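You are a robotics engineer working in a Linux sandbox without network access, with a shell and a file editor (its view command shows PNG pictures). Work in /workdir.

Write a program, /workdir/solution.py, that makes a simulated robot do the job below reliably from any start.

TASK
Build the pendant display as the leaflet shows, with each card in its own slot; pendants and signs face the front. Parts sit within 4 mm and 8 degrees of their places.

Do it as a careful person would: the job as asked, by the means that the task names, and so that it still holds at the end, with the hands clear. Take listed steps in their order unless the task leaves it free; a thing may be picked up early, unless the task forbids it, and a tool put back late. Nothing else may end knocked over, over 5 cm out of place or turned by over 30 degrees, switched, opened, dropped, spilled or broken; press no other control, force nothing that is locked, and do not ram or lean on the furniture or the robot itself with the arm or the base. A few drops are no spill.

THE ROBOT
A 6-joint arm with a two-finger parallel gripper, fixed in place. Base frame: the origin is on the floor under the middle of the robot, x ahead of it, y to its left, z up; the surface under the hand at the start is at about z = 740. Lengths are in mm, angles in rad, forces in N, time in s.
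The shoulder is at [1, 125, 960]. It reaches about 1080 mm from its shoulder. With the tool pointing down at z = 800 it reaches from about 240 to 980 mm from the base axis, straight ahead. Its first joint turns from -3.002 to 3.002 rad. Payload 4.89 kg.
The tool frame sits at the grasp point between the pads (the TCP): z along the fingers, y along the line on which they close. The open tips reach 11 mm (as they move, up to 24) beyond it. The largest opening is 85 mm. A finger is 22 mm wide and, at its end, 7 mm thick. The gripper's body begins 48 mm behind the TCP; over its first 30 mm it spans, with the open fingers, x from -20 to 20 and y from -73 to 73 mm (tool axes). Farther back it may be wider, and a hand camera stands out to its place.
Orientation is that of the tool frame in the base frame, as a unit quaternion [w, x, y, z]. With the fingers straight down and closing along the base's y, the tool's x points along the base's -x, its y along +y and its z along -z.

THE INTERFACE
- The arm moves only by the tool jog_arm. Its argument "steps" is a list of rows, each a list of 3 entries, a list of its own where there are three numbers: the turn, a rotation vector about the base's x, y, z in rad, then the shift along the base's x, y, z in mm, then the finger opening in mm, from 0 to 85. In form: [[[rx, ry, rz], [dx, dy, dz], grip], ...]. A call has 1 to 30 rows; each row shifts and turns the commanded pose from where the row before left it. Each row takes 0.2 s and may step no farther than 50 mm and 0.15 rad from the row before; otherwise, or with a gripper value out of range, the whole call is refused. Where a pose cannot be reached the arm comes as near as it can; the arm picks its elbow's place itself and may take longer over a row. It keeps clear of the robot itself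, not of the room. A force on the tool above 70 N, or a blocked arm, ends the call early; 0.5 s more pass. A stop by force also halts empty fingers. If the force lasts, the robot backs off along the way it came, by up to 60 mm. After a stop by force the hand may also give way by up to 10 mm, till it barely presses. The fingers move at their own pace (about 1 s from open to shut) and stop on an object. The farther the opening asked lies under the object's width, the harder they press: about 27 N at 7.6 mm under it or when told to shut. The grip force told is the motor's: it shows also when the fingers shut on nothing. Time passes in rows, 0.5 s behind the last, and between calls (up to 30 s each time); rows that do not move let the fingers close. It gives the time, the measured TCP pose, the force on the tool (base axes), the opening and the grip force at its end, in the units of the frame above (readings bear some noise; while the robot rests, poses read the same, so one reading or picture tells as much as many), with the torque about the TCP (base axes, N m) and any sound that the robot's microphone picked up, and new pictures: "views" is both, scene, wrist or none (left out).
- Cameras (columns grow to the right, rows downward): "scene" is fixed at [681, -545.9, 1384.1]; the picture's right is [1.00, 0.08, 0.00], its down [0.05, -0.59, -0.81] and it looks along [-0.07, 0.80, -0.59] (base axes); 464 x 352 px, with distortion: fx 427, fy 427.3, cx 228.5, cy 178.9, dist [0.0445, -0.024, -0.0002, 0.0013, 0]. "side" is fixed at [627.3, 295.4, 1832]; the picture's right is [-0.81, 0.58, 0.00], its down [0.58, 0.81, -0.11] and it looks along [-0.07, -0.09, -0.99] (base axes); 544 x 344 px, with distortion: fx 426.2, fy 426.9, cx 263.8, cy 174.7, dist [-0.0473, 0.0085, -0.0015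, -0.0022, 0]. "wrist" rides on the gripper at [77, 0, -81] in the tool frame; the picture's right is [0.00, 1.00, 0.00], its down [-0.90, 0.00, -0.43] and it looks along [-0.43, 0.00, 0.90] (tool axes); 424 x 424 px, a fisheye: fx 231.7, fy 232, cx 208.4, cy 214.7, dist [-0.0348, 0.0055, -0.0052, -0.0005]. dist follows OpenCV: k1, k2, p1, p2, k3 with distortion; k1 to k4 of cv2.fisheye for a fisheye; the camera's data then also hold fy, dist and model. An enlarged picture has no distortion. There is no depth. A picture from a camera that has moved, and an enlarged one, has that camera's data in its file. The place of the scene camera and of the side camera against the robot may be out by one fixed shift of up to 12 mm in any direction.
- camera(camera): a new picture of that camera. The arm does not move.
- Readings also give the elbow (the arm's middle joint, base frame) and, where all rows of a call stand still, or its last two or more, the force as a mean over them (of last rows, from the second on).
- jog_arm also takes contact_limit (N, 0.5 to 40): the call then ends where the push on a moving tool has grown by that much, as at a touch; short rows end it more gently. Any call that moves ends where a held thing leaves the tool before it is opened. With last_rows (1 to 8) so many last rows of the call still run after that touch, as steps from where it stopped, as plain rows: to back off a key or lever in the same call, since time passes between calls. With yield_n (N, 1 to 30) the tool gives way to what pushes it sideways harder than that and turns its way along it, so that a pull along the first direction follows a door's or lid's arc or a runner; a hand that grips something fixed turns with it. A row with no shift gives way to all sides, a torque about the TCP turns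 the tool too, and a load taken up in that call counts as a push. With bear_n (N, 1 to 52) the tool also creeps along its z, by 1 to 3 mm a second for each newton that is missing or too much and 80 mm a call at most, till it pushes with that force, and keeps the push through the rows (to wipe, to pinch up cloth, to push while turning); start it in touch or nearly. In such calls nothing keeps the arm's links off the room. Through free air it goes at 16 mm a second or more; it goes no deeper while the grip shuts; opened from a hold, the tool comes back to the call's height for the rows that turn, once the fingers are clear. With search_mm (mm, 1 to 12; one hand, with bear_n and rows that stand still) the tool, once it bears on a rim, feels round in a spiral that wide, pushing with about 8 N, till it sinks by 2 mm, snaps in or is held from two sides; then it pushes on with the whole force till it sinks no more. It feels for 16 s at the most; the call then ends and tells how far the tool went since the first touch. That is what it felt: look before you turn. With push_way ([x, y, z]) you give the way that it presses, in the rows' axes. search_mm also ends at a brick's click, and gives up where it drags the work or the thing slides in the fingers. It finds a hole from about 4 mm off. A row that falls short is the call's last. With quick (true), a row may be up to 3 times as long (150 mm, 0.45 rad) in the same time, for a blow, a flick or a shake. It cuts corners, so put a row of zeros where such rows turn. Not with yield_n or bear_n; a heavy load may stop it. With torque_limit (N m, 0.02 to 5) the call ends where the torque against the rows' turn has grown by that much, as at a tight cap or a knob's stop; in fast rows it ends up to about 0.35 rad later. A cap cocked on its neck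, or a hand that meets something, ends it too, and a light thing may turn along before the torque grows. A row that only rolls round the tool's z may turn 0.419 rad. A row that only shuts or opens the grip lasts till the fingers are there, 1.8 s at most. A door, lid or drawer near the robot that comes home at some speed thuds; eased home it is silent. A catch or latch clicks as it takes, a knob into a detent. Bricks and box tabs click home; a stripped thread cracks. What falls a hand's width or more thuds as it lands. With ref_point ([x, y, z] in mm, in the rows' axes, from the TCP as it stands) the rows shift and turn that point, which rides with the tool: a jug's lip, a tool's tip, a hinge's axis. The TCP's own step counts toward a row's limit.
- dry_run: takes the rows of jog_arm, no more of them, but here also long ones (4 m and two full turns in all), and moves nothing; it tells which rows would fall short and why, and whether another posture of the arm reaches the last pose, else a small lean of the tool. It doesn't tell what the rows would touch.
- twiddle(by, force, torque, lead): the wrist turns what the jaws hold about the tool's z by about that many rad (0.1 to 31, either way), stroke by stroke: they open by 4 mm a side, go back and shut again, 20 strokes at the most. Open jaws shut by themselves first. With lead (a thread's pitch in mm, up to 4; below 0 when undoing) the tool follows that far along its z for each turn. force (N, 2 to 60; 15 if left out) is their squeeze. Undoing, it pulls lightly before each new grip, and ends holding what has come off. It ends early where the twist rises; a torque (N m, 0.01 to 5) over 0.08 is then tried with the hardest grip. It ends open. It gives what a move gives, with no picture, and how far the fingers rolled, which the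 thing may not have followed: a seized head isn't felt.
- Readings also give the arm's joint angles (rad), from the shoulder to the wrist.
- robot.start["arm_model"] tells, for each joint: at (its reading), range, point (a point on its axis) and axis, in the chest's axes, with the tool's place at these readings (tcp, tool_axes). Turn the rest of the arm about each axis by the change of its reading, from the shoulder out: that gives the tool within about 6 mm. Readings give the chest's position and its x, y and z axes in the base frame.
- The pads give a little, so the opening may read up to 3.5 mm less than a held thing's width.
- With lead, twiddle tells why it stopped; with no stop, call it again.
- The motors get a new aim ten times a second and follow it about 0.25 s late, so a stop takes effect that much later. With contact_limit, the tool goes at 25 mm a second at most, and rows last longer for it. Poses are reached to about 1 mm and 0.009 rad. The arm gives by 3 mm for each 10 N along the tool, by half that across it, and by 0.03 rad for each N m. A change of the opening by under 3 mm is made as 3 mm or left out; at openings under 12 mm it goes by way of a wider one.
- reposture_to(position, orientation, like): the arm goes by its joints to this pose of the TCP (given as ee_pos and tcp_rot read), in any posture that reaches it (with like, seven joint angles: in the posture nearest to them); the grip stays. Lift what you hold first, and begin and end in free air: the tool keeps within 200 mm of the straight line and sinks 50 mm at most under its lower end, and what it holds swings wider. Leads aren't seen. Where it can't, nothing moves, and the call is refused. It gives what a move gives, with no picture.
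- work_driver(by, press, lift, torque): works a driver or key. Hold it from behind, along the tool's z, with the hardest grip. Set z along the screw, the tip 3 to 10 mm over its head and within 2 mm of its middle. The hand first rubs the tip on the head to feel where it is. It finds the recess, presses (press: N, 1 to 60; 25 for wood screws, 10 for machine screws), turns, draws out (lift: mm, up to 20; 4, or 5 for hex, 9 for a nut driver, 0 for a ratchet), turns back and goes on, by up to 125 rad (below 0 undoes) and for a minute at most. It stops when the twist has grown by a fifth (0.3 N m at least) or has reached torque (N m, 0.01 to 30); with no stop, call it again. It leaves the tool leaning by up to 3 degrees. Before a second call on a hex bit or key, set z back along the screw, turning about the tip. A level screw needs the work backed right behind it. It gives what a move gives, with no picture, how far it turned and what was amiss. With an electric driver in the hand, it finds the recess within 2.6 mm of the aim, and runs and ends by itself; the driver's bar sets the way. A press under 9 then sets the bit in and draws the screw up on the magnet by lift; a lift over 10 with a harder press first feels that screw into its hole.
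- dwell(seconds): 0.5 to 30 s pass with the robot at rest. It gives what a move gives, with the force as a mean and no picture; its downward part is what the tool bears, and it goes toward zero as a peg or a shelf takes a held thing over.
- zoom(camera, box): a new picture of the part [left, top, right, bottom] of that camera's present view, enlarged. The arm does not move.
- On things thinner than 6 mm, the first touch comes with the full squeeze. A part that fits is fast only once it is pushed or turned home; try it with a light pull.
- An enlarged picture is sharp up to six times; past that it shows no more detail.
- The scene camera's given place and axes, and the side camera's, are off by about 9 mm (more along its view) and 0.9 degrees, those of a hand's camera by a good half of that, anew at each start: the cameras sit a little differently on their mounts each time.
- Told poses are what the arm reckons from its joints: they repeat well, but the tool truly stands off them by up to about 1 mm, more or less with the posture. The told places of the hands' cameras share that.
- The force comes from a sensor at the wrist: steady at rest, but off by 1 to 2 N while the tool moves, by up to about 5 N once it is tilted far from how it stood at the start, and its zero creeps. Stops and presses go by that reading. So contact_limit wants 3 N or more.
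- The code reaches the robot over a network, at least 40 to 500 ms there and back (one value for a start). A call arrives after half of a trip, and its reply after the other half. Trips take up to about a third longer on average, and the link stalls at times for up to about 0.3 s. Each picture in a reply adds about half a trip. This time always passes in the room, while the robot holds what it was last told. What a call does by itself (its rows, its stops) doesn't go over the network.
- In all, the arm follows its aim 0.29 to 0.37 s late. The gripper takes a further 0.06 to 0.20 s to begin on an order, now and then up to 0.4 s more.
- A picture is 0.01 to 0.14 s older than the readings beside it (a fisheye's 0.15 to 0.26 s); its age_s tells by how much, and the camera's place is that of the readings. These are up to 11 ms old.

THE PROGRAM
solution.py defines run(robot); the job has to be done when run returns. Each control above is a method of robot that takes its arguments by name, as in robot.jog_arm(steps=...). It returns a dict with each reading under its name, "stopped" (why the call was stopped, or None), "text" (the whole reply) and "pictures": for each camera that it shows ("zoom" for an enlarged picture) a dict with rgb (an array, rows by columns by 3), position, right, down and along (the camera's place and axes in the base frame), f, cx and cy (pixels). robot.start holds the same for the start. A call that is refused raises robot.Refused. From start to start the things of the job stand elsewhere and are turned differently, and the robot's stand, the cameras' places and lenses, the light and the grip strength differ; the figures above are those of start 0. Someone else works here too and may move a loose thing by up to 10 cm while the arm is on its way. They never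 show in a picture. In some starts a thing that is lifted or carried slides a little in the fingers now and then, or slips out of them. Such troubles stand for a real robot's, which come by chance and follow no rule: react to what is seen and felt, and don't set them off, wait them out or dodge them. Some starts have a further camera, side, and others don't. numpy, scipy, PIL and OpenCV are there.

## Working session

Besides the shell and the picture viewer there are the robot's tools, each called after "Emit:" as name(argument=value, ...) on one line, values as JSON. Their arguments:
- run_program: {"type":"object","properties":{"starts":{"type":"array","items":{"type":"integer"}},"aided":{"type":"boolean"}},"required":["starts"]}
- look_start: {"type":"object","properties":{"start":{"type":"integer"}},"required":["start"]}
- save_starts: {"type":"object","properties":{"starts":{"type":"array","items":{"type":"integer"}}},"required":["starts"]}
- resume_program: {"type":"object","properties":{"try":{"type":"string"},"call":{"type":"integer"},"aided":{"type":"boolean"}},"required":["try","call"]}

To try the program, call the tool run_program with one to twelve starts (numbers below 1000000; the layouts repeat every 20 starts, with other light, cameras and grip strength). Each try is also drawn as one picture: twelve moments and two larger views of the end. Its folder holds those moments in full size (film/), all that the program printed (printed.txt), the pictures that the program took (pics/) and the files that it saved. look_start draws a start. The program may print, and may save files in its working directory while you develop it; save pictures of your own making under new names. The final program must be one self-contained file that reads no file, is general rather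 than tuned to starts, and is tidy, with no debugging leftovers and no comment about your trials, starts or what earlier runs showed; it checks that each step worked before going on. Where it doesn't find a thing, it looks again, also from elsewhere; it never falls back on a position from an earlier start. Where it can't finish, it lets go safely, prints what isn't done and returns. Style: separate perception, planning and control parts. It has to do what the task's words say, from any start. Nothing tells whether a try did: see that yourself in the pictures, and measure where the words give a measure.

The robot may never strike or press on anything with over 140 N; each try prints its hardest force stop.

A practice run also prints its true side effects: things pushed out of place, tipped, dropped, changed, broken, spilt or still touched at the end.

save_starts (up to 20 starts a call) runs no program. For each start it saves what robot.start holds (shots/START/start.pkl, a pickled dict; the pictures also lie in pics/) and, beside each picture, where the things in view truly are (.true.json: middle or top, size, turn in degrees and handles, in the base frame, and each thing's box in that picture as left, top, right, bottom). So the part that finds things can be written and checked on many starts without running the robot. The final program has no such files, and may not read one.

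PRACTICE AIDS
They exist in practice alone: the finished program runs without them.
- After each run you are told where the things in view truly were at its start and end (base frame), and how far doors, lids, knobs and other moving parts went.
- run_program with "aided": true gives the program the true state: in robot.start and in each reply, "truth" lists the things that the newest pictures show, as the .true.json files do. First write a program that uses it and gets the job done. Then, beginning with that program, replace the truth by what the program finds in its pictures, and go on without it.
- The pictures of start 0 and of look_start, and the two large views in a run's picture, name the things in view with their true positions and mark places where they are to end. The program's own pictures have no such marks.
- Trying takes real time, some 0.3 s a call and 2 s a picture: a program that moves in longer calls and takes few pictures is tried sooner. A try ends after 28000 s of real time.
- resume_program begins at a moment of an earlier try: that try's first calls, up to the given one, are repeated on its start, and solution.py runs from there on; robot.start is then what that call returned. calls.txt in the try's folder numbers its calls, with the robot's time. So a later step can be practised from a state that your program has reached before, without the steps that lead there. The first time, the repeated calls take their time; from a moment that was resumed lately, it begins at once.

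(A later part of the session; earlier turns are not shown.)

View /workdir/runs/027_start104/film.png

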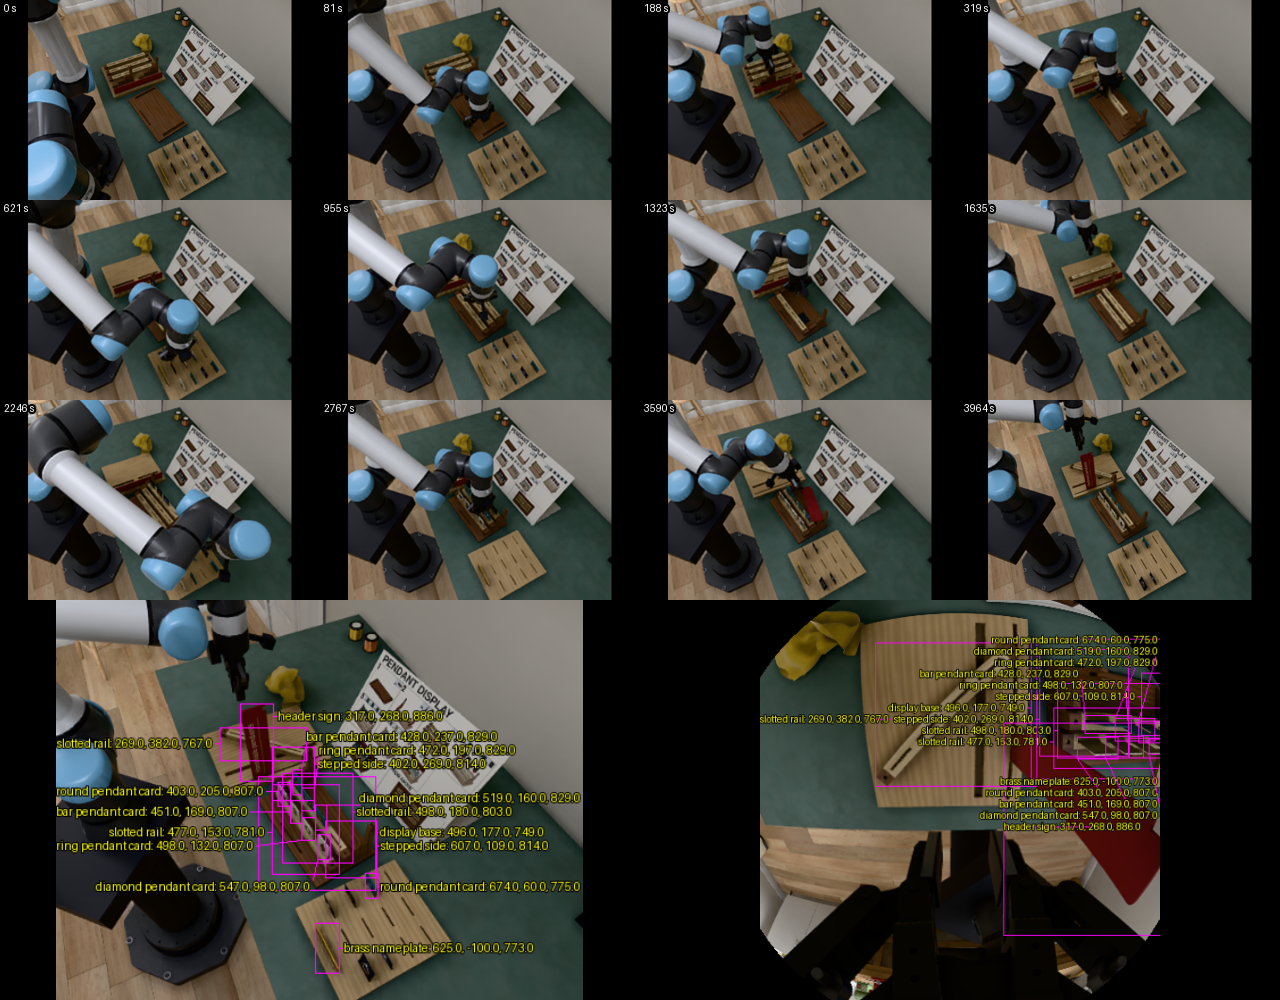

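```bash
cd /workdir; cat tmp/t93.py | head -40; cat src/37_hunting.py
```

```text
exec(open('/workdir/tmp/t90.py').read().split("if __name__=='__main__':\n  for d in sys.argv[1:]:\n    L=pickle")[0])
def near(tool,opening,w,skip):
    H=tool@hand_boxes(opening); out=[]
    for i,h in enumerate(H):
        for b in w.bodies():
            if b.name==skip: continue
            g=clearance(h[None],b.boxes)
            if g<8: out.append((round(float(g),1),i,b.name))
    print(sorted(out)[:8])
if __name__=='__main__':
    L=pickle.load(open('runs/024_start50/log.pkl','rb'))
    e=dict(L[112]); e['rgb']=cv2.imdecode(e['rgb'],1); w=world_of(e); v=vw(e); t=v.tool
    print(twist(t), twist(inverse(w.base.pose)@t), (inverse(w.base.pose)@t)[:3,:3])
    near(t,56,w,'black bar card'); t2=t.copy(); t2[2,3]=762.9; near(t2,56,w,'black bar card'); t2[2,3]=758; near(t2,56,w,'black bar card')
    t=pose([591.183,229.543,767.295],[1.061,2.957,0]); print((inverse(w.base.pose)@t)); near(t,0,w,'black bar card')
    print(w.table, fingertip(56), fingertip(0), fingertip(44))
    for b in w.parts:
        if 'black' in b.name: print(b.name, twist(inverse(w.base.pose)@b.pose))


# ======================================================================
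# Perception: finding a part that has fallen, whichever way it lies
# ======================================================================

PART_TINTS = {"side": [MATERIALS["dark"], (0.8, -1.6, -1.0)], "rail": [MATERIALS["cream"]],
              "header": [MATERIALS["red"], MATERIALS["paper"]],
              "nameplate": [BRASS, (0.5, -1.2, 0.6), (0.4, -0.3, -1.4)],
              "black": [(0.2, 0.2, -1.5)], "teal": [CARD_TINTS["teal"]], "white": [(0.35, -0.04, 0.6), (0.35, -0.1, -0.2)]}


def strange_clues(view, part, scene):
    """Per pixel, what the known things don't explain: the edges, and how much the colour is the part's."""
    def likeness(seen):
        misses = (seen[..., None, :] - np.array(PART_TINTS[part.name.split()[0]])) / (0.28, 0.6, 0.6)
        return np.exp(-0.5 * (misses ** 2).sum(-1)).max(-1)

    seen, labels = tints(view.smooth, view.table_colour), np.zeros(view.free.shape, np.uint8)
    scene = sorted(scene, key=lambda body: body.corners[:, 2].max() * (body.shape is not LEAFLET))
    for number, body in enumerate(scene):
        view.paint(labels, inverse(view.camera) @ body.boxes, number + 1)
    expected = np.zeros((len(scene) + 1, 3))
    for number in np.unique(labels[view.free & (labels > 0)]):
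        expected[number] = np.median(seen[view.free & (labels == number)], 0)
    change = seen - expected[labels]
    change[..., 2] *= np.where(change[..., 2] < 0, 0.4, 1.0)
    known = np.maximum(np.exp(-0.5 * ((change / (0.15, 0.3, 0.22)) ** 2).sum(-1)), likeness(expected)[labels])
    if part.shape is SIDE:
        known[np.array([False] + [body.shape in (BASE, SIDE) for body in scene])[labels]] = 1
    explained = cv2.morphologyEx(labels, cv2.MORPH_GRADIENT, np.ones((3, 3), np.uint8))
    for body in scene:
        radius = max(2, round(2.6 * view.focal[0] / np.linalg.norm(view.camera[:3, 3] - body.middle)))
        for pixel in view.project(apply(body.pose, Trace(view, body, scene).points)):
            cv2.circle(explained, np.rint(pixel).astype(int).tolist(), radius, 1, -1)
    own = likeness(seen)
    weight = np.array([1] + [0.3 if body.shape is LEAFLET else 1 for body in scene])[labels] * view.free * (explained == 0)
    edge_weight = weight * (0.3 + 0.7 * cv2.dilate(np.float32(own), np.ones((5, 5), np.uint8)))
    colour = np.float32(own * (1 - known) * weight)
    colour = np.maximum(colour - cv2.GaussianBlur(colour, (0, 0), 30), 0) - 0.3 * (1 - own) * weight
    return np.float32(view.edges * edge_weight[..., None]), np.float32(colour)


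def settle(views, part, scene):
    """Fits a part that may lie any way, and gives its support."""
    if part.shape.half[0] > 100:
        search(views, part, scene, np.array([26, 0, 0, 0, 0, 0]), 1.3)
    refine(views, {part: (2, 2, 2, 0.05, 0.05, 0.05)}, scene, blurs=(2.5, 1.5, 1.0, 0.7, 0.5, 0.35))
    return support(views, part, scene)


def fit_fallen(views, part, scene, lying):
    """Fits a part whose pose is roughly known. Gives the support and the fitted part.

    A rail may have rolled over, and a low plate may truly be in the pose lying, or beside it. Their long edges fit in
    many places, but they can't be sunk into anything solid.
    """
    solids = [body for body in scene if body.shape not in (LEAFLET, *PLATES)]
    ground = np.concatenate([boxes_of(solids), [solids[0].pose @ box(3000, 3000, (-100, 0))]])
    low, tilt = part.shape in PLATES and part.slope < 60 * DEG, 6 / part.shape.half[0] * (part.shape in PLATES)
    starts = [(part.pose, (4, 4, 4, 0.13 * (part.shape is CARD), tilt, 0))]
    if low:
        starts.append((lying, (16, 2, 20, 0, 2 * tilt, 0)))
    elif part.shape is RAIL:
        starts = [(part.turned(spin(x=quarter * np.pi / 2)), span)
                  for span in ((4, 4, 4, 0, 0, 0), (4, 10, 10, 0.27, 0.03, 0)) for quarter in range(4)]
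    fits = []
    for frame, span in starts:
        guess = part.at(frame)
        search(views, guess, scene, np.array(span), 2.0)
        fit = settle(views, guess, scene)
        fits.append((fit + 0.05 * min(clearance(guess.boxes, ground) + 3, 0) * (low or part.shape is RAIL), guess))
    return max(fits, key=lambda fit: fit[0])


class Room:
    """How far each spot near a place is from the known things; inside them, that is below zero."""

    CELL = 4.0

    def __init__(self, bodies, place, reach, table):
        boxes = boxes_of(bodies)
        self.origin = np.array([place[0] - reach, place[1] - reach, table - 5 * self.CELL])
        self.size = np.ceil(np.array([2 * reach, 2 * reach, 240]) / self.CELL).astype(int)
        grid = np.float32(np.moveaxis(np.indices(self.size), 0, -1) * self.CELL + self.origin)
        self.gaps = np.minimum(grid[..., 2] - table, 20)
        for solid, corners in zip(boxes, corners_of(boxes)):
            near = tuple(map(slice, self.cells(corners.min(0) - 20), self.cells(corners.max(0) + 20) + 1))
            half = np.linalg.norm(solid[:3, :3], axis=0)
            gaps = ((np.abs(apply(inverse(solid), grid[near])) - 1) * half).max(-1)
            self.gaps[near] = np.minimum(self.gaps[near], gaps)
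        for body, depth in itertools.product(bodies, np.arange(0, SOCKET, 3)):
            slots = apply(body.pose, body.shape.points[body.shape.depths > 0] - depth * UP)
            self.gaps[tuple(self.cells(slots).T)] = 0

    def cells(self, points):
        return np.clip(np.rint((points - self.origin) / self.CELL), 0, self.size - 1).astype(int)

    def gaps_at(self, points):
        return self.gaps[tuple(np.moveaxis(self.cells(points), -1, 0))]

    def oddness(self, points):
        """How far each set of points is from resting on something: sunk into it, or afloat."""
        gaps = self.gaps_at(points)
        return 0.3 * np.maximum(-gaps - 2, 0).mean(1) + 0.02 * np.maximum(gaps.min(1) - 6, 0)


class Hunt:
    """A search by many guesses, each of which climbs towards what the pictures show."""

    def __init__(self, views, part, scene, table, spread):
        self.views, self.part, self.scene, self.table, self.spread = views, part, scene, table, spread
        shape = part.shape
        self.clues = [strange_clues(view, part, scene) for view in views]
        self.room = Room(scene, part.middle, 2.5 * spread + 150, table)
        self.random = np.random.default_rng(len(views))
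        self.half = shape.half
        inner = self.random.uniform(np.maximum(shape.low, -120), np.minimum(shape.high, 120), (400, 3))
        inside = np.any([(np.abs(apply(inverse(b), inner)) < 1).all(1) for b in shape.boxes], 0)
        order = self.random.permutation(np.flatnonzero((shape.depths == 0) & (shape.radii == 0)))
        self.inner, self.rims = inner[inside] - shape.middle, shape.points[order] - shape.middle
        self.tangents = shape.tangents[order]

    def rate(self, turns, middles, count, cell):
        """How well each guess fits, going by that many points on its edges and in its body."""
        points = np.r_[self.inner[:count], self.rims[:count], self.rims[:count] + self.tangents[:count]]
        faces = self.half.prod() / self.half
        clues = []
        for view, images in zip(self.views, self.clues):
            scale = view.focal[0] / np.linalg.norm(view.camera[:3, 3] - middles.mean(0))
            clues.append([cv2.GaussianBlur(image, (0, 0), max(0.5 * cell * scale, 0.5)) for image in images])
        scores = []
        for first in range(0, len(turns), 10000):
            axes, places = turns[first:first + 10000], middles[first:first + 10000]
            placed, score = points @ axes.transpose(0, 2, 1) + places[:, None], 0
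            for view, (edges, colour) in zip(self.views, clues):
                inner, rims, ahead = np.split(view.lens(np.float32(apply(inverse(view.camera), placed))), 3, 1)
                area = np.abs(np.einsum("ni,nij->nj", unit(places - view.camera[:3, 3]), axes)) @ faces / faces.max()
                score += view.sample(inner, colour).mean(1) * np.sqrt(area)
                score -= (view.sample(rims, edges) * doubled(unit(ahead - rims))).sum(2).mean(1) * (1.5 + cell / 3)
            astray = ((places - self.part.middle)[:, :2] ** 2).sum(1) / self.spread ** 2
            scores.append(score / len(self.views) - self.room.oddness(placed[:, :2 * count]) - 0.05 * astray)
        return np.concatenate(scores)

    def likely_spots(self, count):
        """Spots near where the part was last, mostly those that show its colour from all sides."""
        places = self.random.normal(self.part.middle, 1.6 * self.spread, (600, 500, 3))
        places[..., 2] = self.table + self.random.exponential(50, places.shape[:2])
        colour = np.mean([view.sample(view.project(places), clue[1]) for view, clue in zip(self.views, self.clues)], 0)
        weights = ((np.maximum(colour, 0) + 0.03) ** 3 * (self.room.gaps_at(places) > -3)).ravel().astype(float)
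        return self.random.choice(places.reshape(-1, 3), count, p=weights / weights.sum())

    def guesses(self, count):
        """Poses in which the part may have come to rest."""
        def mostly(usual, chance, other):
            return np.where(self.random.random(count) < chance, usual, other)

        anyhow = self.random.uniform(-np.pi, np.pi, (3, count))
        quarters = self.random.integers(4, size=(2, count)) * np.pi / 2
        tumbled = mostly(quarters[0] * (self.part.shape in (SIDE, CARD)), 0.6, anyhow[1] / 2)
        angles = [mostly(self.random.normal(heading(self.part.pose), 0.4, count), 0.5, anyhow[0]),
                  mostly(mostly(0, 0.5, self.random.normal(0, 0.2, count)), 0.75, tumbled),
                  mostly(quarters[1], 0.65, anyhow[2])]
        turns = Rotation.from_euler("ZYX", np.transpose(angles)).as_matrix()
        middles = self.likely_spots(count) - np.einsum("nij,nj->ni", turns, self.random.choice(self.inner, count))
        middles[::3] = self.random.normal(self.part.middle, self.spread, middles[::3].shape)
        lowest = (turns[:, 2] @ (self.part.shape.corners - self.part.shape.middle).T).min(1)
        middles[:, 2] = self.table - lowest + mostly(mostly(0, 0.5, BOARD), 0.75, self.random.uniform(0, 110, count))
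        return turns, middles

    def climb(self, turns, middles, cell, tries=30):
        """Replaces each guess by the best of some near it. Gives the new guesses and their scores."""
        levers = np.hypot(np.roll(self.half, 1), np.roll(self.half, 2))
        moves = self.random.normal(0, cell, (len(turns), tries, 6)) / np.r_[0.7, 0.7, 0.7, 0.7 * levers]
        moves *= self.random.random(moves.shape) < 0.4
        moves[:, 0] = 0
        places = (middles[:, None] + moves[..., :3] @ turns.transpose(0, 2, 1)).reshape(-1, 3)
        axes = np.repeat(turns, tries, 0) @ Rotation.from_rotvec(moves[..., 3:].reshape(-1, 3)).as_matrix()
        scores = self.rate(axes, places, 48, cell).reshape(-1, tries)
        best = scores.argmax(1) + np.arange(len(turns)) * tries
        return axes[best], places[best], scores.max(1)

    def varied(self, turns, middles, scores, count):
        """The best guesses, of which no two lie in nearly the same place."""
        order = np.argsort(-scores)
        cells = np.c_[np.floor(middles / 20), np.rint(1.5 * turns).reshape(-1, 9)]
        firsts = np.unique(cells[order], axis=0, return_index=True)[1]
        best = order[np.sort(firsts)[:count]]
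        return turns[best], middles[best], scores[best]

    def run(self, hints=()):
        """The likeliest poses of the part, the best first; hints are poses that are weighed as well."""
        turns, middles = self.guesses(300000)
        for count, keep in ((8, 25000), (40, 400)):
            turns, middles, scores = self.varied(turns, middles, self.rate(turns, middles, count, 8), keep)
        for cell, keep in ((8, 300), (6, 200), (5, 150), (4, 100), (3, 80), (2, 60), (1.5, 40), (1, 24)):
            for _ in range(3):
                turns, middles, scores = self.climb(turns, middles, cell)
            turns, middles, scores = self.varied(turns, middles, scores, keep)
        frames = [pose(middle, turn_of(turn)) @ shift(*-self.part.shape.middle) for turn, middle in zip(turns, middles)]
        fits = []
        for score, frame in zip(list(scores) + [scores[0]] * len(hints), frames + list(hints)):
            guess = self.part.at(frame)
            fits.append((score + 1.5 * settle(self.views, guess, self.scene), guess))
        note("hunt", [(round(s, 2), g.middle.round().tolist()) for s, g in sorted(fits, key=lambda fit: -fit[0])[:3]])  # dev
        return [guess for _, guess in sorted(fits, key=lambda fit: -fit[0])]
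```

```bash
cd /workdir; grep -n "^\[1[789][0-9]|\|^\[2[0-3][0-9]|" runs/027_start106/notes.txt | cut -c1-220 | head -70
```

```text
126:[171|67] rack 0.69 [-0.168  0.111 -0.05  -0.    -0.    -0.   ]
127:[171|67] pick black ring card [-0.145  0.111 -0.05  -0.    -0.    -0.   ]
128:[173|67] grip 2.0 [ 0.  -0.3  0.6]
129:[176|67] DROP black ring card [(781.992), (232.875), (901.808), (0.001), (0.003), (-0.784)] 10 18
130:[176|67] TROUBLE x
131:[190|75] base 0.82 [ 0.076  0.46  -1.151 -0.     0.     0.001]
132:[190|75] rack 0.83 [ 0.429  0.129 -0.488 -0.     0.    -0.005]
133:[190|75] hunt [((1.44), [801.0, 175.0, 774.0]), ((1.42), [801.0, 175.0, 774.0]), ((1.41), [801.0, 175.0, 774.0])]
134:[195|77] examine black ring card [(0.76)] [-0.073  1.258  5.533  0.011 -0.001  0.024]
135:[195|77] orient -0.0 0.025 [-0.   0.9  0.5]
136:[195|77] orient -0.564 -0.015 [ 0.  -0.9  0.5]
137:[195|77] orient -0.0 -0.025 [ 0.   0.9 -0.5]
138:[195|77] orient -0.578 0.015 [-0.  -0.9 -0.5]
139:[195|77] MOVE black ring card black ring card 14.5 Place [ 0.    94.     4.     0.     0.     3.142] [ 0.    20.267 52.95   1.927 -1.927  0.516] 44 0.0
140:[199|78] TROUBLE the black ring card is not where it was
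141:[205|80] base 0.81 [-0.059 -0.077  0.629 -0.     0.     0.001]
142:[205|80] rack 0.9 [-0.362  0.133  0.149 -0.     0.     0.   ]
143:[211|82] examine black ring card [(0.73)] [ 0.453 -4.312 -2.23  -0.008  0.008  0.001]
144:[211|82] orient -0.481 0.01 [-0.  -0.9 -0.5]
145:[211|82] orient -0.0 -0.03 [ 0.   0.9 -0.5]
146:[211|82] orient -0.552 -0.01 [ 0.  -0.9  0.5]
147:[211|82] orient -0.0 0.03 [-0.   0.9  0.5]
148:[211|82] MOVE black ring card black ring card 19.5 Place [ 0.    94.     4.     0.     0.     3.142] [ 0.    20.267 52.95   1.927 -1.927  0.516] 44 0.0
149:[214|83] TROUBLE the black ring card is not where it was
150:[220|85] base 0.81 [ 0.118 -0.019  0.06  -0.     0.     0.   ]
151:[220|85] rack 0.86 [ 0.008 -0.182  0.161 -0.     0.    -0.001]
152:[226|87] examine black ring card [(0.75)] [ 1.191 -4.18  -2.201 -0.018  0.007 -0.007]
153:[226|87] orient -0.535 0.01 [-0.  -0.9 -0.5]
154:[226|87] orient -0.0 -0.03 [ 0.   0.9 -0.5]
155:[226|87] orient -0.605 -0.01 [ 0.  -0.9  0.5]
156:[226|87] orient -0.0 0.03 [-0.   0.9  0.5]
157:[226|87] MOVE black ring card black ring card 23.4 Place [ 0.    94.     4.     0.     0.     3.142] [ 0.    20.267 52.95   1.927 -1.927  0.516] 44 0.0
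158:[229|88] TROUBLE the black ring card is not where it was
159:[235|90] base 0.81 [ 0.189 -0.069  0.508 -0.     0.    -0.002]
160:[235|90] rack 0.89 [ 0.101 -0.101  0.082 -0.     0.    -0.   ]
```

```bash
cd /workdir; cat dev/lv.py | head -30; python3 dev/lv.py runs/027_start106 "[76,77,78,81,82,83]" 3 1 o
```

```text
# usage: lv.py rundir "indices" cols scale [o]  (o: overlay the bodies as logged with the NEXT picture, p: as logged with this one)
exec(open('/workdir/dev/load.py').read())
def load(d):
    L=pickle.load(open(d+'/log.pkl','rb'))
    for e in L: e['rgb']=cv2.imdecode(e['rgb'],1)
    return L
def bodies(e): return [Body(n,globals()[s],p) for n,s,p in e['bodies']]
def vw(e): return View(e,e['mount'],e['opening'])
if __name__=='__main__' and len(sys.argv)>4:
    L=load(sys.argv[1]); idx=[i for i in eval(sys.argv[2]) if i<len(L)]; k=float(sys.argv[4]); ims=[]
    for i in idx:
        if len(sys.argv)>5:
            j=i
            if sys.argv[5]=='o':
                while j<len(L)-1 and L[j]['call']-L[i]['call']==j-i: j+=1
            ims.append(overlay(vw(L[i]),bodies(L[j]),k=k))
        else: ims.append(cv2.resize(bright(L[i]['rgb']),None,fx=k,fy=k,interpolation=cv2.INTER_CUBIC if k>1 else cv2.INTER_AREA))
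    show([np.ascontiguousarray(i[::-1,::-1]) for i in ims],'/workdir/tmp/a.png',int(sys.argv[3]),1,idx,br=False)
```

View /workdir/tmp/a.png

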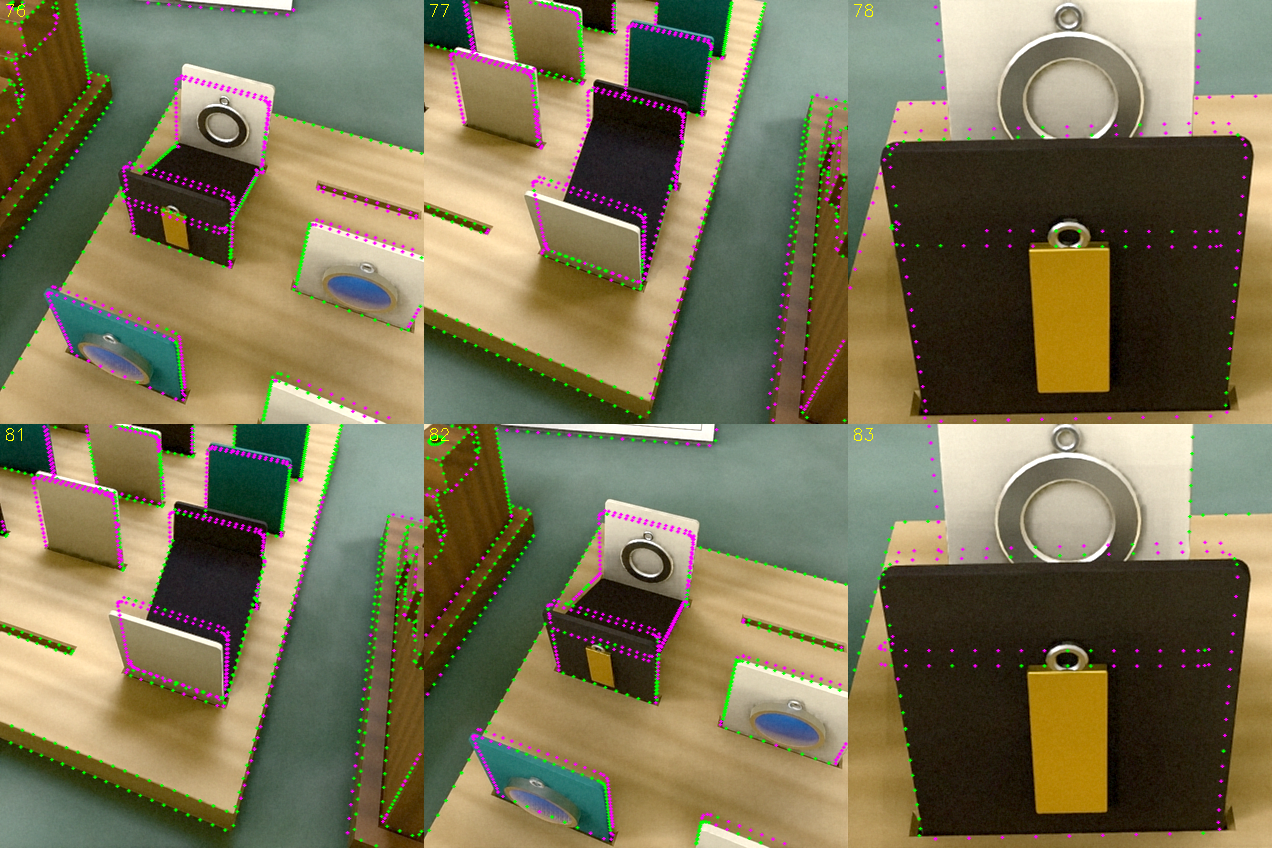

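```bash
cd /workdir; cat src/30_vision.py
```

```text
# ======================================================================
# Perception: pictures, and fitting the models' edges to them
# ======================================================================

class View:
    """One picture with its camera. mount is how the camera truly sits against its told place."""

    def __init__(self, picture, mount=None, opening=None):
        self.rgb = np.asarray(picture["rgb"], np.float32)
        axes = np.array([picture["right"], picture["down"], picture["along"]], float).T
        self.told = pose(picture["position"], turn_of(axes))
        self.mount = np.eye(4) if mount is None else mount
        self.focal = np.array([picture["f"], picture.get("fy", picture["f"])], float)
        self.centre = np.array([picture["cx"], picture["cy"]]) - 0.5
        self.dist = np.array(picture.get("dist", np.zeros(5)), float)
        self.fisheye = picture.get("model") == "fisheye"
        self.size = np.array(self.rgb.shape[1::-1])
        self.smooth = cv2.GaussianBlur(self.rgb, (0, 0), 0.7)
        self.floor = 0.25 * np.percentile(self.rgb.mean(2), 80) + 4
        self.free = self.field_of_view(opening)

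    @property
    def camera(self):
        return self.told @ self.mount

    @property
    def tool(self):
        return self.told @ inverse(CAMERA_IN_TOOL)

    def lens(self, points):
        """Pixels of points given in the camera's frame."""
        flat, depth, k = points[..., :2], points[..., 2:], self.dist
        if self.fisheye:
            radius = np.linalg.norm(flat, axis=-1, keepdims=True) + 1e-9
            angle = np.minimum(np.arctan2(radius, depth), 1.4)
            square = angle ** 2
            flat = flat / radius * angle * (1 + square * (k[0] + square * (k[1] + square * (k[2] + square * k[3]))))
        else:
            flat = flat / np.maximum(depth, 1.0)
            if k.any():
                square = np.minimum((flat ** 2).sum(-1, keepdims=True), 1.0)
                flat = flat * (1 + square * (k[0] + square * k[1]))
        return self.centre + self.focal * flat

    def project(self, points):
        return self.lens(apply(inverse(self.camera), points))

    def field_of_view(self, opening, margin=1.0):
        """The pixels that show the room, not the lens's rim or the gripper with a margin in mm round it."""
        free = np.zeros(self.rgb.shape[:2], np.uint8)
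        free[2:-2, 2:-2] = 1
        if self.fisheye:
            rows, columns = np.indices(free.shape)
            free[np.hypot(columns - self.centre[0], rows - self.centre[1]) > 0.98 * self.focal[0]] = 0
        if opening is not None:
            boxes = np.concatenate([finger_boxes(opening), [box(22, 46, (-100, -46))]])
            grown = 1 + margin / np.linalg.norm(boxes[:, :3, :3], axis=1)
            boxes[:, :3, :3] *= grown[:, None]
            self.paint(free, inverse(CAMERA_IN_TOOL @ self.mount) @ boxes, 0)
        return free.astype(bool)

    def paint(self, image, boxes, value):
        """Fills the outlines of boxes that are given in the camera's frame."""
        for corners in corners_of(boxes):
            points = np.concatenate([(corners[:, None] * part + corners[None] * (1 - part)).reshape(-1, 3)
                                     for part in (0.25, 0.5)])
            pixels = np.clip(self.lens(points), -9999, 9999).round().astype(np.int32)
            cv2.fillConvexPoly(image, cv2.convexHull(pixels), value)

    def shows(self, pixels):
        whole = np.clip(np.rint(pixels), 0, self.size - 1).astype(int)
        return self.free[whole[..., 1], whole[..., 0]]

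    def hidden(self, points, bodies):
        """Which points lie behind one of the bodies."""
        return rays_hit(self.camera[:3, 3], points, boxes_of(bodies))

    def edges(self):
        return edge_field(self.smooth, self.floor) * self.free[..., None]

    def table_colour(self):
        """The colour of the table, which is the least red of the large surfaces."""
        colours = self.smooth[self.free & (self.smooth[..., 1] > 0.5 * self.floor)] + 2
        redness = colours[:, 0] / colours[:, 1]
        low, high = np.percentile(redness, (5, 30))
        return np.median(colours[(redness >= low) & (redness <= high)], 0)

    def borrow_table_colour(self, whole):
        """An enlarged picture may show no table; it learns its colour from the whole picture of the same view."""
        pixels = np.argwhere(self.free)[None, ::37, ::-1]
        rays = np.dstack([(pixels - self.centre) / self.focal, np.ones(pixels.shape[:2])])
        own, other = self.sample(pixels)[0], whole.sample(whole.project(apply(self.camera, 300 * rays)))[0]
        self.table_colour = whole.table_colour * np.median((own + 2) / (other + 2), 0)

    def sample(self, pixels, image=None):
        pixels = pixels.astype(np.float32)
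        image = self.smooth if image is None else image
        return cv2.remap(image, pixels[..., 0], pixels[..., 1], cv2.INTER_LINEAR, borderMode=cv2.BORDER_REPLICATE)


class Trace:
    """The edge points of one body that one picture should show."""

    def __init__(self, view, body, scene):
        self.view, self.body, shape = view, body, body.shape
        sight = unit(shape.points - apply(inverse(body.pose), view.camera[:3, 3]))
        across = np.cross(shape.tangents, sight)
        points = shape.points + unit(across) * shape.radii[:, None]
        keep = view.shows(view.project(apply(body.pose, points))) & (np.linalg.norm(across, axis=1) > 0.2)
        raised = points + shape.depths[:, None] * UP
        keep[keep] = ~view.hidden(apply(body.pose, raised[keep]), [body] + [b for b in scene if b is not body])
        self.points, self.tangents = points[keep], shape.tangents[keep]

    def linearise(self):
        """Pixels, edge normals, and how the edges move along these with the body's and the camera's pose."""
        view = self.view
        relative = inverse(view.camera) @ self.body.pose
        seen = apply(relative, self.points)
        self.pixels = view.lens(seen)
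        slopes = np.stack([(view.lens(seen + 0.1 * e) - self.pixels) / 0.1 for e in np.eye(3)], -1)
        along = unit(np.einsum("nij,nj->ni", slopes, self.tangents @ relative[:3, :3].T))
        self.normals = along[:, ::-1] * [-1, 1]
        pull = np.einsum("ni,nij->nj", self.normals, slopes)
        self.scale = np.linalg.norm(pull, axis=1)
        own = pull @ relative[:3, :3]
        self.by_body = np.hstack([own, np.cross(self.points, own)])
        self.by_camera = -np.hstack([pull, np.cross(seen, pull)])

    def profiles(self, reach):
        """Edge contrast at each whole pixel within reach along the normals."""
        steps = np.arange(-reach - 1, reach + 2)[None, :, None]
        line = self.pixels[:, None] + steps * self.normals[:, None]
        along = self.normals[:, None, ::-1] * [1, -1]
        colours = np.mean([self.view.sample(line + t * along) for t in (-2.4, -1.2, 0, 1.2, 2.4)], 0)
        slope = np.linalg.norm(colours[:, 2:] - colours[:, :-2], axis=2)
        return slope * self.view.shows(line[:, 1:-1]), colours[:, 1:-1].mean(2) + self.view.floor

    def match(self, blur):
        """For each point the offset of the likeliest edge in the picture, and how distinct that is."""
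        spread = np.maximum(blur * self.scale, 1.2)[:, None]
        reach = int(min(2.5 * spread.max(), 40)) + 1
        slope, level = self.profiles(reach)
        left, mid, right = slope[:, :-2], slope[:, 1:-1], slope[:, 2:]
        offsets = np.arange(1 - reach, reach) + 0.5 * (left - right) / np.minimum(left + right - 2 * mid, -1e-6)
        strength = distinct(mid / level[:, 1:-1]) * (mid >= left) * (mid > right)
        best = np.arange(len(mid)), (strength * np.exp(-0.5 * np.minimum((offsets / spread) ** 2, 60))).argmax(1)
        self.offsets, self.spread = np.clip(offsets[best], -reach, reach), spread[:, 0]
        self.strength = strength[best]


def distinct(contrast):
    return contrast ** 2 / (contrast ** 2 + 0.1 ** 2)


def edge_field(colours, floor):
    """At each pixel the doubled direction across the edge there, as long as that edge is distinct."""
    across, down = (cv2.Sobel(colours, cv2.CV_32F, *way, scale=0.25) for way in ((1, 0), (0, 1)))
    xx, yy, xy = (across ** 2).sum(2), (down ** 2).sum(2), (across * down).sum(2)
    return np.dstack([xx - yy, 2 * xy]) / (xx + yy + (0.1 * (colours.mean(2) + floor)) ** 2)[..., None]


def doubled(normals):
    x, y = normals[..., 0], normals[..., 1]
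    return np.stack([x * x - y * y, 2 * x * y], -1)


def search(views, body, scene, spans, cell):
    """Tries a grid of moves up to spans (six numbers, own axes) about the body's middle and takes the best."""
    size = np.abs(body.shape.corners - body.shape.middle).max(0)
    strides = cell / np.r_[1, 1, 1, np.hypot(np.roll(size, 1), np.roll(size, 2))]
    moves = np.array(list(itertools.product(*(np.arange(-n, n + 1) for n in np.rint(spans / strides))))) * strides
    turns = Rotation.from_rotvec(moves[:, 3:]).as_matrix()
    scores = -0.5 * ((moves / np.maximum(spans, 1e-9)) ** 2).sum(1)
    for view in views:
        trace = Trace(view, body, scene)
        if not len(trace.points):
            continue
        trace.linearise()
        field = cv2.GaussianBlur(view.edges, (0, 0), max(0.4 * cell * np.median(trace.scale), 0.5))
        some = slice(0, None, 1 + len(moves) * len(trace.points) // 8000000)
        for batch in (slice(first, first + 2000) for first in range(0, len(moves), 2000)):
            points = (trace.points[some] - body.shape.middle) @ turns[batch].transpose(0, 2, 1) + moves[batch, None, :3]
            pixels = view.project(apply(body.pose, points + body.shape.middle))
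            scores[batch] += some.step * np.einsum("kni,ni->k", view.sample(pixels, field), doubled(trace.normals[some]))
    body.pose = body.turned(pose(*np.split(moves[scores.argmax()], 2)))


def support(views, body, scene):
    """The share of a body's edge points that the pictures bear out, of those that they should show."""
    found = []
    for view in views:
        trace = Trace(view, body, scene)
        if len(trace.points):
            trace.linearise()
            trace.match(0.3)
            found.extend(trace.strength * (np.abs(trace.offsets) < trace.spread))
    return sum(found) / (len(found) + 5)


def refine(views, freedom, scene=(), blurs=(1.5, 1.0, 0.7, 0.5, 0.35, 0.3), mount_freedom=None):
    """Moves bodies onto the pictures' edges, and gives how far each has been moved.

    freedom maps each body to how far it is likely to be off (six numbers, its own axes).
    With mount_freedom the camera's seat is fitted as well, and each arm pose may be off a little.
    """
    bodies = list(freedom)
    scene = bodies + [b for b in scene if b not in freedom]
    priors = [freedom[b] for b in bodies]
    stands = [] if mount_freedom is None else list(views)
    if stands:
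        priors += [mount_freedom] + [(0.2, 0.2, 0.2, 5e-4, 5e-4, 5e-4)] * len(stands)
    weights = 1 / np.maximum(np.concatenate(priors), 1e-7) ** 2
    moved = np.zeros(len(weights))
    for blur in blurs:
        traces = [t for t in (Trace(v, b, scene) for v in views for b in bodies) if len(t.points)]
        for _ in range(2):
            normal, right = np.diag(weights), -weights * moved
            for trace in traces:
                trace.linearise()
                trace.match(blur)
                trust = trace.strength * np.maximum(1 - (trace.offsets / (2.2 * trace.spread)) ** 2, 0) ** 2
                trust = trust / (1.0 + (0.2 * trace.scale) ** 2)
                rows = np.zeros((len(trust), len(priors), 6))
                rows[:, bodies.index(trace.body)] = trace.by_body
                if stands:
                    rows[:, len(bodies)] = rows[:, len(bodies) + 1 + stands.index(trace.view)] = trace.by_camera
                rows = rows.reshape(len(trust), -1)
                normal += rows.T @ (rows * trust[:, None])
                right += rows.T @ (trust * trace.offsets)
            step = np.linalg.solve(normal, right)
            moved += step
            step = step.reshape(-1, 6)
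            for body, change in zip(bodies, step):
                body.pose = body.pose @ pose(change[:3], change[3:])
            for view in stands:
                change = step[len(bodies)] + step[len(bodies) + 1 + stands.index(view)]
                view.mount = view.mount @ pose(change[:3], change[3:])
    return moved.reshape(-1, 6)
```

```bash
cd /workdir; cat src/35_finding.py
```

```text
# ======================================================================
# Perception: finding things on the table, and telling the cards apart
# ======================================================================

# Colours against the table's: log of red over green, log of blue over green, log of brightness.
MATERIALS = {"table": (0.03, 0.0, 0.05), "dark": (0.77, -0.8, -0.35), "pale": (0.51, -0.32, 0.25),
             "cream": (0.41, -0.18, 0.62), "red": (1.25, -0.45, -0.8), "paper": (0.29, 0.15, 0.85),
             "yellow": (0.5, -1.5, 0.4)}


def tints(colours, reference):
    red, green, blue = np.moveaxis(np.log((colours + 2) / reference), -1, 0)
    return np.stack([red - green, blue - green, green], -1)


def materials(colours, reference):
    """How likely each of the materials is for these colours."""
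    misses = (tints(colours, reference)[..., None, :] - np.float32(list(MATERIALS.values()))) / (0.13, 0.35, 0.33)
    likely = np.exp(-0.5 * (misses ** 2).sum(-1))
    return likely / (likely.sum(-1, keepdims=True) + 0.003)


def border(x, y, z):
    """Points round a level rectangle."""
    return np.r_[spots(np.linspace(-0.9, 0.9, 7) * x, (-y, y), z), spots((-x, x), np.linspace(-0.9, 0.9, 7) * y, z)]


def outline(x, y, z, ends=7):
    """The clues that a level rectangle gives: edges along x, and edges along y."""
    return [("along", spots(np.linspace(-0.9, 0.9, 9) * x, (-y, y), z)),
            ("across", spots((-x, x), np.linspace(-0.8, 0.8, ends) * y, z))]


def board_clues(shape, material):
    x, y, z = shape.high
    return outline(x, y, z) + [(material, border(x - 8, y - 8, z)), ("table", border(x + 22, y + 22, z))]


def rail_clues(half, height):
    return outline(140, half, height, 2)[:1] + outline(120, half, height, 2)[1:] + [
        ("cream", spots(np.linspace(-112, 112, 9), (4.5 - half, half - 4.5), height)),
        ("dark", spots((-135, -125), (4 - half, half - 4), height)),
        ("dark", spots((125, 135), (4 - half, half - 4), height))]


def sheet_spots(xs, heights):
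    return apply(LEAFLET_LEAN, face_spots(xs, heights, 0))


BOARD_CLUES = {"base": board_clues(BASE, "dark"), "tray": board_clues(TRAY, "pale cream"),
               "rack": board_clues(RACK, "pale cream")}
LEAFLET_CLUES = [("along", sheet_spots(np.linspace(-200, 200, 15), 0)),
                 ("paper", sheet_spots(np.linspace(-200, 200, 9), 10)),
                 ("paper", sheet_spots((-203, 203), (10, 50, 100))),
                 ("table", spots(np.linspace(-200, 200, 9), -12, 0))]


class TopView:
    """Pictures laid flat on level planes, where things are looked for by their clues: edges and materials."""

    CELL, MARGIN = 3.0, 80

    def __init__(self, views, centre, reach):
        self.views, self.count = views, 2 * round(reach / self.CELL)
        ticks = (np.arange(self.count + 2 * self.MARGIN) - self.count // 2 - self.MARGIN) * self.CELL
        self.grid = np.stack(np.meshgrid(ticks, ticks), -1) + centre[:2]
        self.places = self.grid[self.MARGIN:-self.MARGIN, self.MARGIN:-self.MARGIN]
        self.layers = {}

    def layer(self, height):
        """Edges and materials at that height, taken mostly from the pictures that look down most steeply."""
        height = round(height)
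        if height not in self.layers:
            points = np.dstack([self.grid, np.full(self.grid.shape[:2], height)])
            total, weights = 0, 1e-3
            for view in self.views:
                pixels = view.project(points)
                colours = view.sample(pixels)
                weight = (view.shows(pixels) * unit(view.camera[:3, 3] - points)[..., 2] ** 8)[..., None]
                clues = np.dstack([edge_field(colours, view.floor), materials(colours, view.table_colour)])
                total, weights = total + weight * clues, weights + weight
            maps = cv2.GaussianBlur(np.float32(total / weights), (0, 0), 0.7)
            self.layers[height] = dict(zip(["straight", "slanting", *MATERIALS], cv2.split(maps)))
        return self.layers[height]

    def evidence(self, clue, height, direction):
        layer = self.layer(height)
        if clue in ("along", "across"):
            angle = 2 * direction + (np.pi if clue == "along" else 0)
            return cv2.addWeighted(layer["straight"], np.cos(angle), layer["slanting"], np.sin(angle), 0)
        return sum(layer[name] for name in clue.split())

    def find(self, clues, floor, directions, wanted=1):
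        """The likeliest poses, with their scores, for a thing that stands at the height floor."""
        best, turned = np.zeros((2, self.count, self.count), np.float32)
        for direction in directions:
            score = np.ones_like(best)
            for clue, points in clues:
                total = np.zeros_like(best)
                cells = np.rint(apply(spin(z=direction), points)[:, :2] / self.CELL).astype(int) + self.MARGIN
                for height in np.unique(points[:, 2]):
                    image = self.evidence(clue, floor + height, direction)
                    for column, row in cells[points[:, 2] == height]:
                        total += image[row:row + self.count, column:column + self.count]
                score *= np.maximum(total / len(points), 0) + 0.05
            turned[score > best] = direction
            best = np.maximum(best, score)
        found = []
        for _ in range(wanted):
            at = np.unravel_index(best.argmax(), best.shape)
            found.append((best[at] ** (1 / len(clues)), level((*self.places[at], floor), turned[at])))
            best[np.linalg.norm(self.places - self.places[at], axis=2) < 20] = 0
        return found


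HALF_TURN = np.arange(0, 180, 2) * DEG
FULL_TURN = np.arange(0, 360, 3) * DEG


def resting(body, shove, sink, lean, turn):
    """Six numbers in the body's own axes: this much along the table and up, this much tilt and turn."""
    upness = np.abs(body.pose[2, :3]) > 0.7
    return np.r_[np.where(upness, sink, shove), np.where(upness, turn, lean)]


# How far a part may have moved in a regular grip, in the tool's axes.
SLACK = {CARD: (0.05, 0.3, 0.05, 0.002, 0.001, 0.003), NAMEPLATE: (0.3, 0.3, 0.1, 0.002, 0.002, 0.003),
         SIDE: (0.5, 0.3, 0.3, 0.002, 0.003, 0.003), RAIL: (2, 0.4, 1, 0.004, 0.02, 0.004),
         HEADER: (2, 0.4, 1, 0.004, 0.02, 0.004)}


def freedom_of(body):
    """How far a thing at rest may be off, once it is roughly found; flat things may lean in their slots."""
    freedom = resting(body, 2.0, 0.3, 0.002, 0.02)
    if body.shape in PLATES and body.pose[2, 2] > 0.9:
        freedom[3] = 0.05
    return freedom


def locate(views, body, scene, reach=0.0):
    """Fits a thing at rest that is within reach of where it is thought to be, and gives its support."""
    if reach:
        turn = min(0.12, 1.2 * reach / body.shape.high[0])
        search(views, body, scene, resting(body, reach, 0, 0, turn), max(1.0, reach / 7))
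    refine(views, {body: freedom_of(body)}, scene)
    return support(views, body, scene)


def fit_seated(views, part, scene):
    """Fits a part that should be in its seat, but may sit high, be cocked or lean. Gives its support."""
    def fit(doubt, height, spans, freedom):
        frame, foot = part.pose @ shift(z=height), shift(z=SOCKET / 2)
        group = joined([part.at(frame)], frame @ foot)
        search(views, group, others, np.array(spans), 0.8)
        refine(views, {group: freedom}, others)
        return support(views, group, others), doubt, group.pose @ inverse(foot)

    others = [body for body in scene if body is not part]
    if part.shape in PLATES:
        cases = (0, 0, 0, 0), (0.1, 11, 4, 0), (0.25, 5, 1.6, 6 / part.shape.half[0])
        fits = [fit(doubt, height, (2, 0, spread, 0.12, tilt, 0), (0.6, 0.3, 0.3, 0.06, 0.004 + tilt / 6, 0.004))
                for doubt, height, spread, tilt in cases]
    else:
        fits = [fit(doubt, height, (0, 0, spread, 0, tilt, 0), (0.5, 0.3, 1.0, 0.005, 0.008, 0.004))
                for doubt, height, spread, tilt in ((0, 0, 0, 0), (0.1, 7, 5, 0.06))]
    note("rival", [round(fit[0], 2) for fit in fits])  # dev
    found, _, part.pose = max(fits, key=lambda fit: fit[0] - fit[1])
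    return found


def figure_shown(views, figure, scene):
    """How clearly the outline of a figure on a part shows."""
    count = sum(len(Trace(view, figure, scene).points) for view in views)
    return (support(views, figure, scene) - 0.4) * min(count / 20, 1)


def pattern(views, part, scene):
    """How clearly a part's slots, pendant or lettering show where they should: below zero if not, zero if hidden."""
    normal, others = part.pose[:3, 2] if part.shape is RAIL else -part.pose[:3, 1], [b for b in scene if b is not part]
    views, total = [view for view in views if unit(view.camera[:3, 3] - part.middle) @ normal > 0.25], 0.0
    if part.shape is RAIL:
        return figure_shown(views, Body("slots", SLOTS, part.pose), others)
    if part.shape is CARD:
        figures = [Body("pendant", shape, part.pose) for shape in (PENDANTS[part.name.split()[1]], BAIL)]
        for figure in figures:
            refine(views, {figure: (0.3, 0.4, 0.3, 0.002, 0.002, 0.002)}, others, blurs=(0.8, 0.5))
        pendant, bail = (figure_shown(views, figure, others) for figure in figures)
        return pendant + bail + max(bail, 0)    # most pendants look alike upside down, so a bail counts double
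    points = apply(part.pose, part.shape.marks)
    for view in views:
        pixels = view.project(points)
        seen = view.shows(pixels) & ~view.hidden(points + 2 * normal, others)
        if seen.mean() > 0.3:
            steps = np.diff(np.log(view.sample(pixels[None, seen])[0] + view.floor), axis=0)
            total += seen.mean() * (np.minimum(np.abs(steps).max(1), 0.5).mean() - 0.07)
    return total


def orient(views, part, scene, likely):
    """Of the ways round that look alike in outline, takes the one that the pattern shows, else the likely one.

    Tells whether the pictures allow for that one.
    """
    def score(frame):
        guess = part.at(frame)
        refine(views, {guess: (0.5, 1.5, 1.5, 0.03, 0.005, 0.005)}, others, blurs=(1.5, 1.0, 0.5))
        agreement = 0.02 * frame[:3, 0] @ likely[:3, 0] + 0.01 * frame[:3, 2] @ likely[:3, 2]
        note("orient", round(pattern(views, guess, others), 3), round(agreement, 3), frame[2, :3].round(1))  # dev
        return pattern(views, guess, others) + agreement

    if part.shape is SIDE:
        return True
    others = [body for body in scene if body is not part]
    best, part.pose = max(((score(frame), frame) for frame in map(part.turned, FLIPS)), key=lambda pair: pair[0])
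    return best > -0.2


def calibrate(views, base):
    """Finds how the camera sits on the hand, from pictures of the base from several sides. Gives that mount."""
    corners, seen = BASE.corners[1::2], []
    for view in views:
        fits = []
        for turn in (0, np.pi):
            guess = base.at(base.pose @ spin(z=turn))
            search([view], guess, (), np.array([28, 28, 16, 0, 0, 0.05]), 4.0)
            search([view], guess, (), np.array([4, 4, 8, 0.025, 0.015, 0.015]), 2.0)
            refine([view], {guess: (5, 5, 5, 0.02, 0.02, 0.02)}, blurs=(2.5, 2, 1.5, 1, 0.7, 0.5))
            fits.append((support([view], guess, ()), guess.pose))
        seen.append(fits)
    side = np.argmax([sum(fits[i][0] for fits in seen) for i in (0, 1)])
    seen = [fits[side][1] for fits in seen]

    def misses(x):
        mount, points = pose(x[:3], x[3:6]), apply(level(x[6:9], x[9]), corners)
        errors = [v.lens(apply(inverse(v.told @ mount), points)) - v.project(apply(frame, corners))
                  for v, frame in zip(views, seen)]
        return np.r_[np.ravel(errors), x[:3] / 8, x[3:6] / 0.015]

    x = least_squares(misses, np.r_[np.zeros(6), seen[0][:3, 3], heading(seen[0])], loss="soft_l1").x
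    base.pose = level(x[6:9], x[9])
    return adjust_mount(views, pose(x[:3], x[3:6]), base, ())


def adjust_mount(views, mount, base, scene):
    """Improves a roughly known mount on the edges of the base, and gives it."""
    for view in views:
        view.mount = mount
    moved = refine(views, {base: (2, 2, 2, 1e-4, 1e-4, 0.01)}, scene, (2.5, 2, 1.5, 1, 0.7, 0.5, 0.35, 0.3),
                   mount_freedom=(3, 3, 3, 0.008, 0.008, 0.008))
    mount = mount @ pose(moved[1, :3], moved[1, 3:])
    for view in views:
        view.mount = mount
    return mount


def find_rails(views, top, scene, table, wanted):
    """The rails that stand or lie on the table or on one of the boards."""
    fits = []
    for floor in (table, table + BOARD):
        for half, height, roll in ((12, 18, np.eye(4)), (9, 24, shift(0, 9, 12) @ spin(x=np.pi / 2))):
            for _, frame in top.find(rail_clues(half, height), floor, HALF_TURN, wanted + 2):
                rail = Body("rail", RAIL, frame @ roll)
                below = rays_hit(rail.middle, rail.middle - [[0, 0, 20]], boxes_of(scene), skin=-4)[0]
                if (below or floor == table) and clearance(rail.boxes, boxes_of(scene)) > -8:
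                    fits.append((locate(views, rail, scene, 6), rail))
    rails = []
    for fit, rail in sorted(fits, key=lambda pair: -pair[0]):
        note("rail?", round(fit, 2), rail.middle.round(), rail.pose[2, 2].round(1))  # dev
        if fit > 0.5 and len(rails) < wanted and clearance(rail.boxes, boxes_of(scene + rails)) > -3:
            rails.append(rail)
    return rails


CARD_TINTS = {"black": (0.42, 0.05, -2.1), "teal": (-1.5, 0.1, -0.3), "white": (0.35, -0.04, 0.45)}
BLUE, ORANGE, BRASS = (-0.3, 0.8, -0.8), (0.9, -1.8, -0.4), (0.67, -2.4, -0.1)


def colour_at(view, body, points):
    return np.median(view.sample(view.project(apply(body.pose, points))[None])[0], 0)


def card_misfits(view, card, reference):
    """How badly a card's face fits each name, by the card's colour and by its pendant's middle and flanks."""
    def misfit(seen, wanted):
        return np.linalg.norm((seen - wanted) * (1, 0.5, 0.6))

    ground, middle, flanks = (tints(colour_at(view, card, points), reference) for points in (
        face_spots((-16, -13, 13, 16), (48, 53), -1), face_spots((-1, 1), (29, 31, 33), -3), face_spots((-7, 7), 31, -3)))
    pendants = {"ring": (ground, flanks), "round": (BLUE, BLUE), "diamond": (ORANGE, ORANGE), "bar": (BRASS, ground)}
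    return {f"{colour} {pendant} card": misfit(ground, tint) + misfit(middle, centre) + 0.5 * misfit(flanks, sides)
            for colour, tint in CARD_TINTS.items() for pendant, (centre, sides) in pendants.items()}


def name_cards(views, cards, table_colour):
    """Gives each card its name, using every name once. Tells how many were not each card's first choice."""
    costs = 0
    for view in views:
        table = [card_misfits(view, card, table_colour * view.table_colour[1] / table_colour[1]) for card in cards]
        costs = costs + np.array([list(row.values()) for row in table])
    choices = linear_sum_assignment(costs)[1]
    for card, choice in zip(cards, choices):
        card.name = list(table[0])[choice]
    note("names", (choices != costs.argmin(1)).sum(), np.diff(np.sort(costs, 1)[:, :2]).min())  # dev
    return int((choices != costs.argmin(1)).sum())
```

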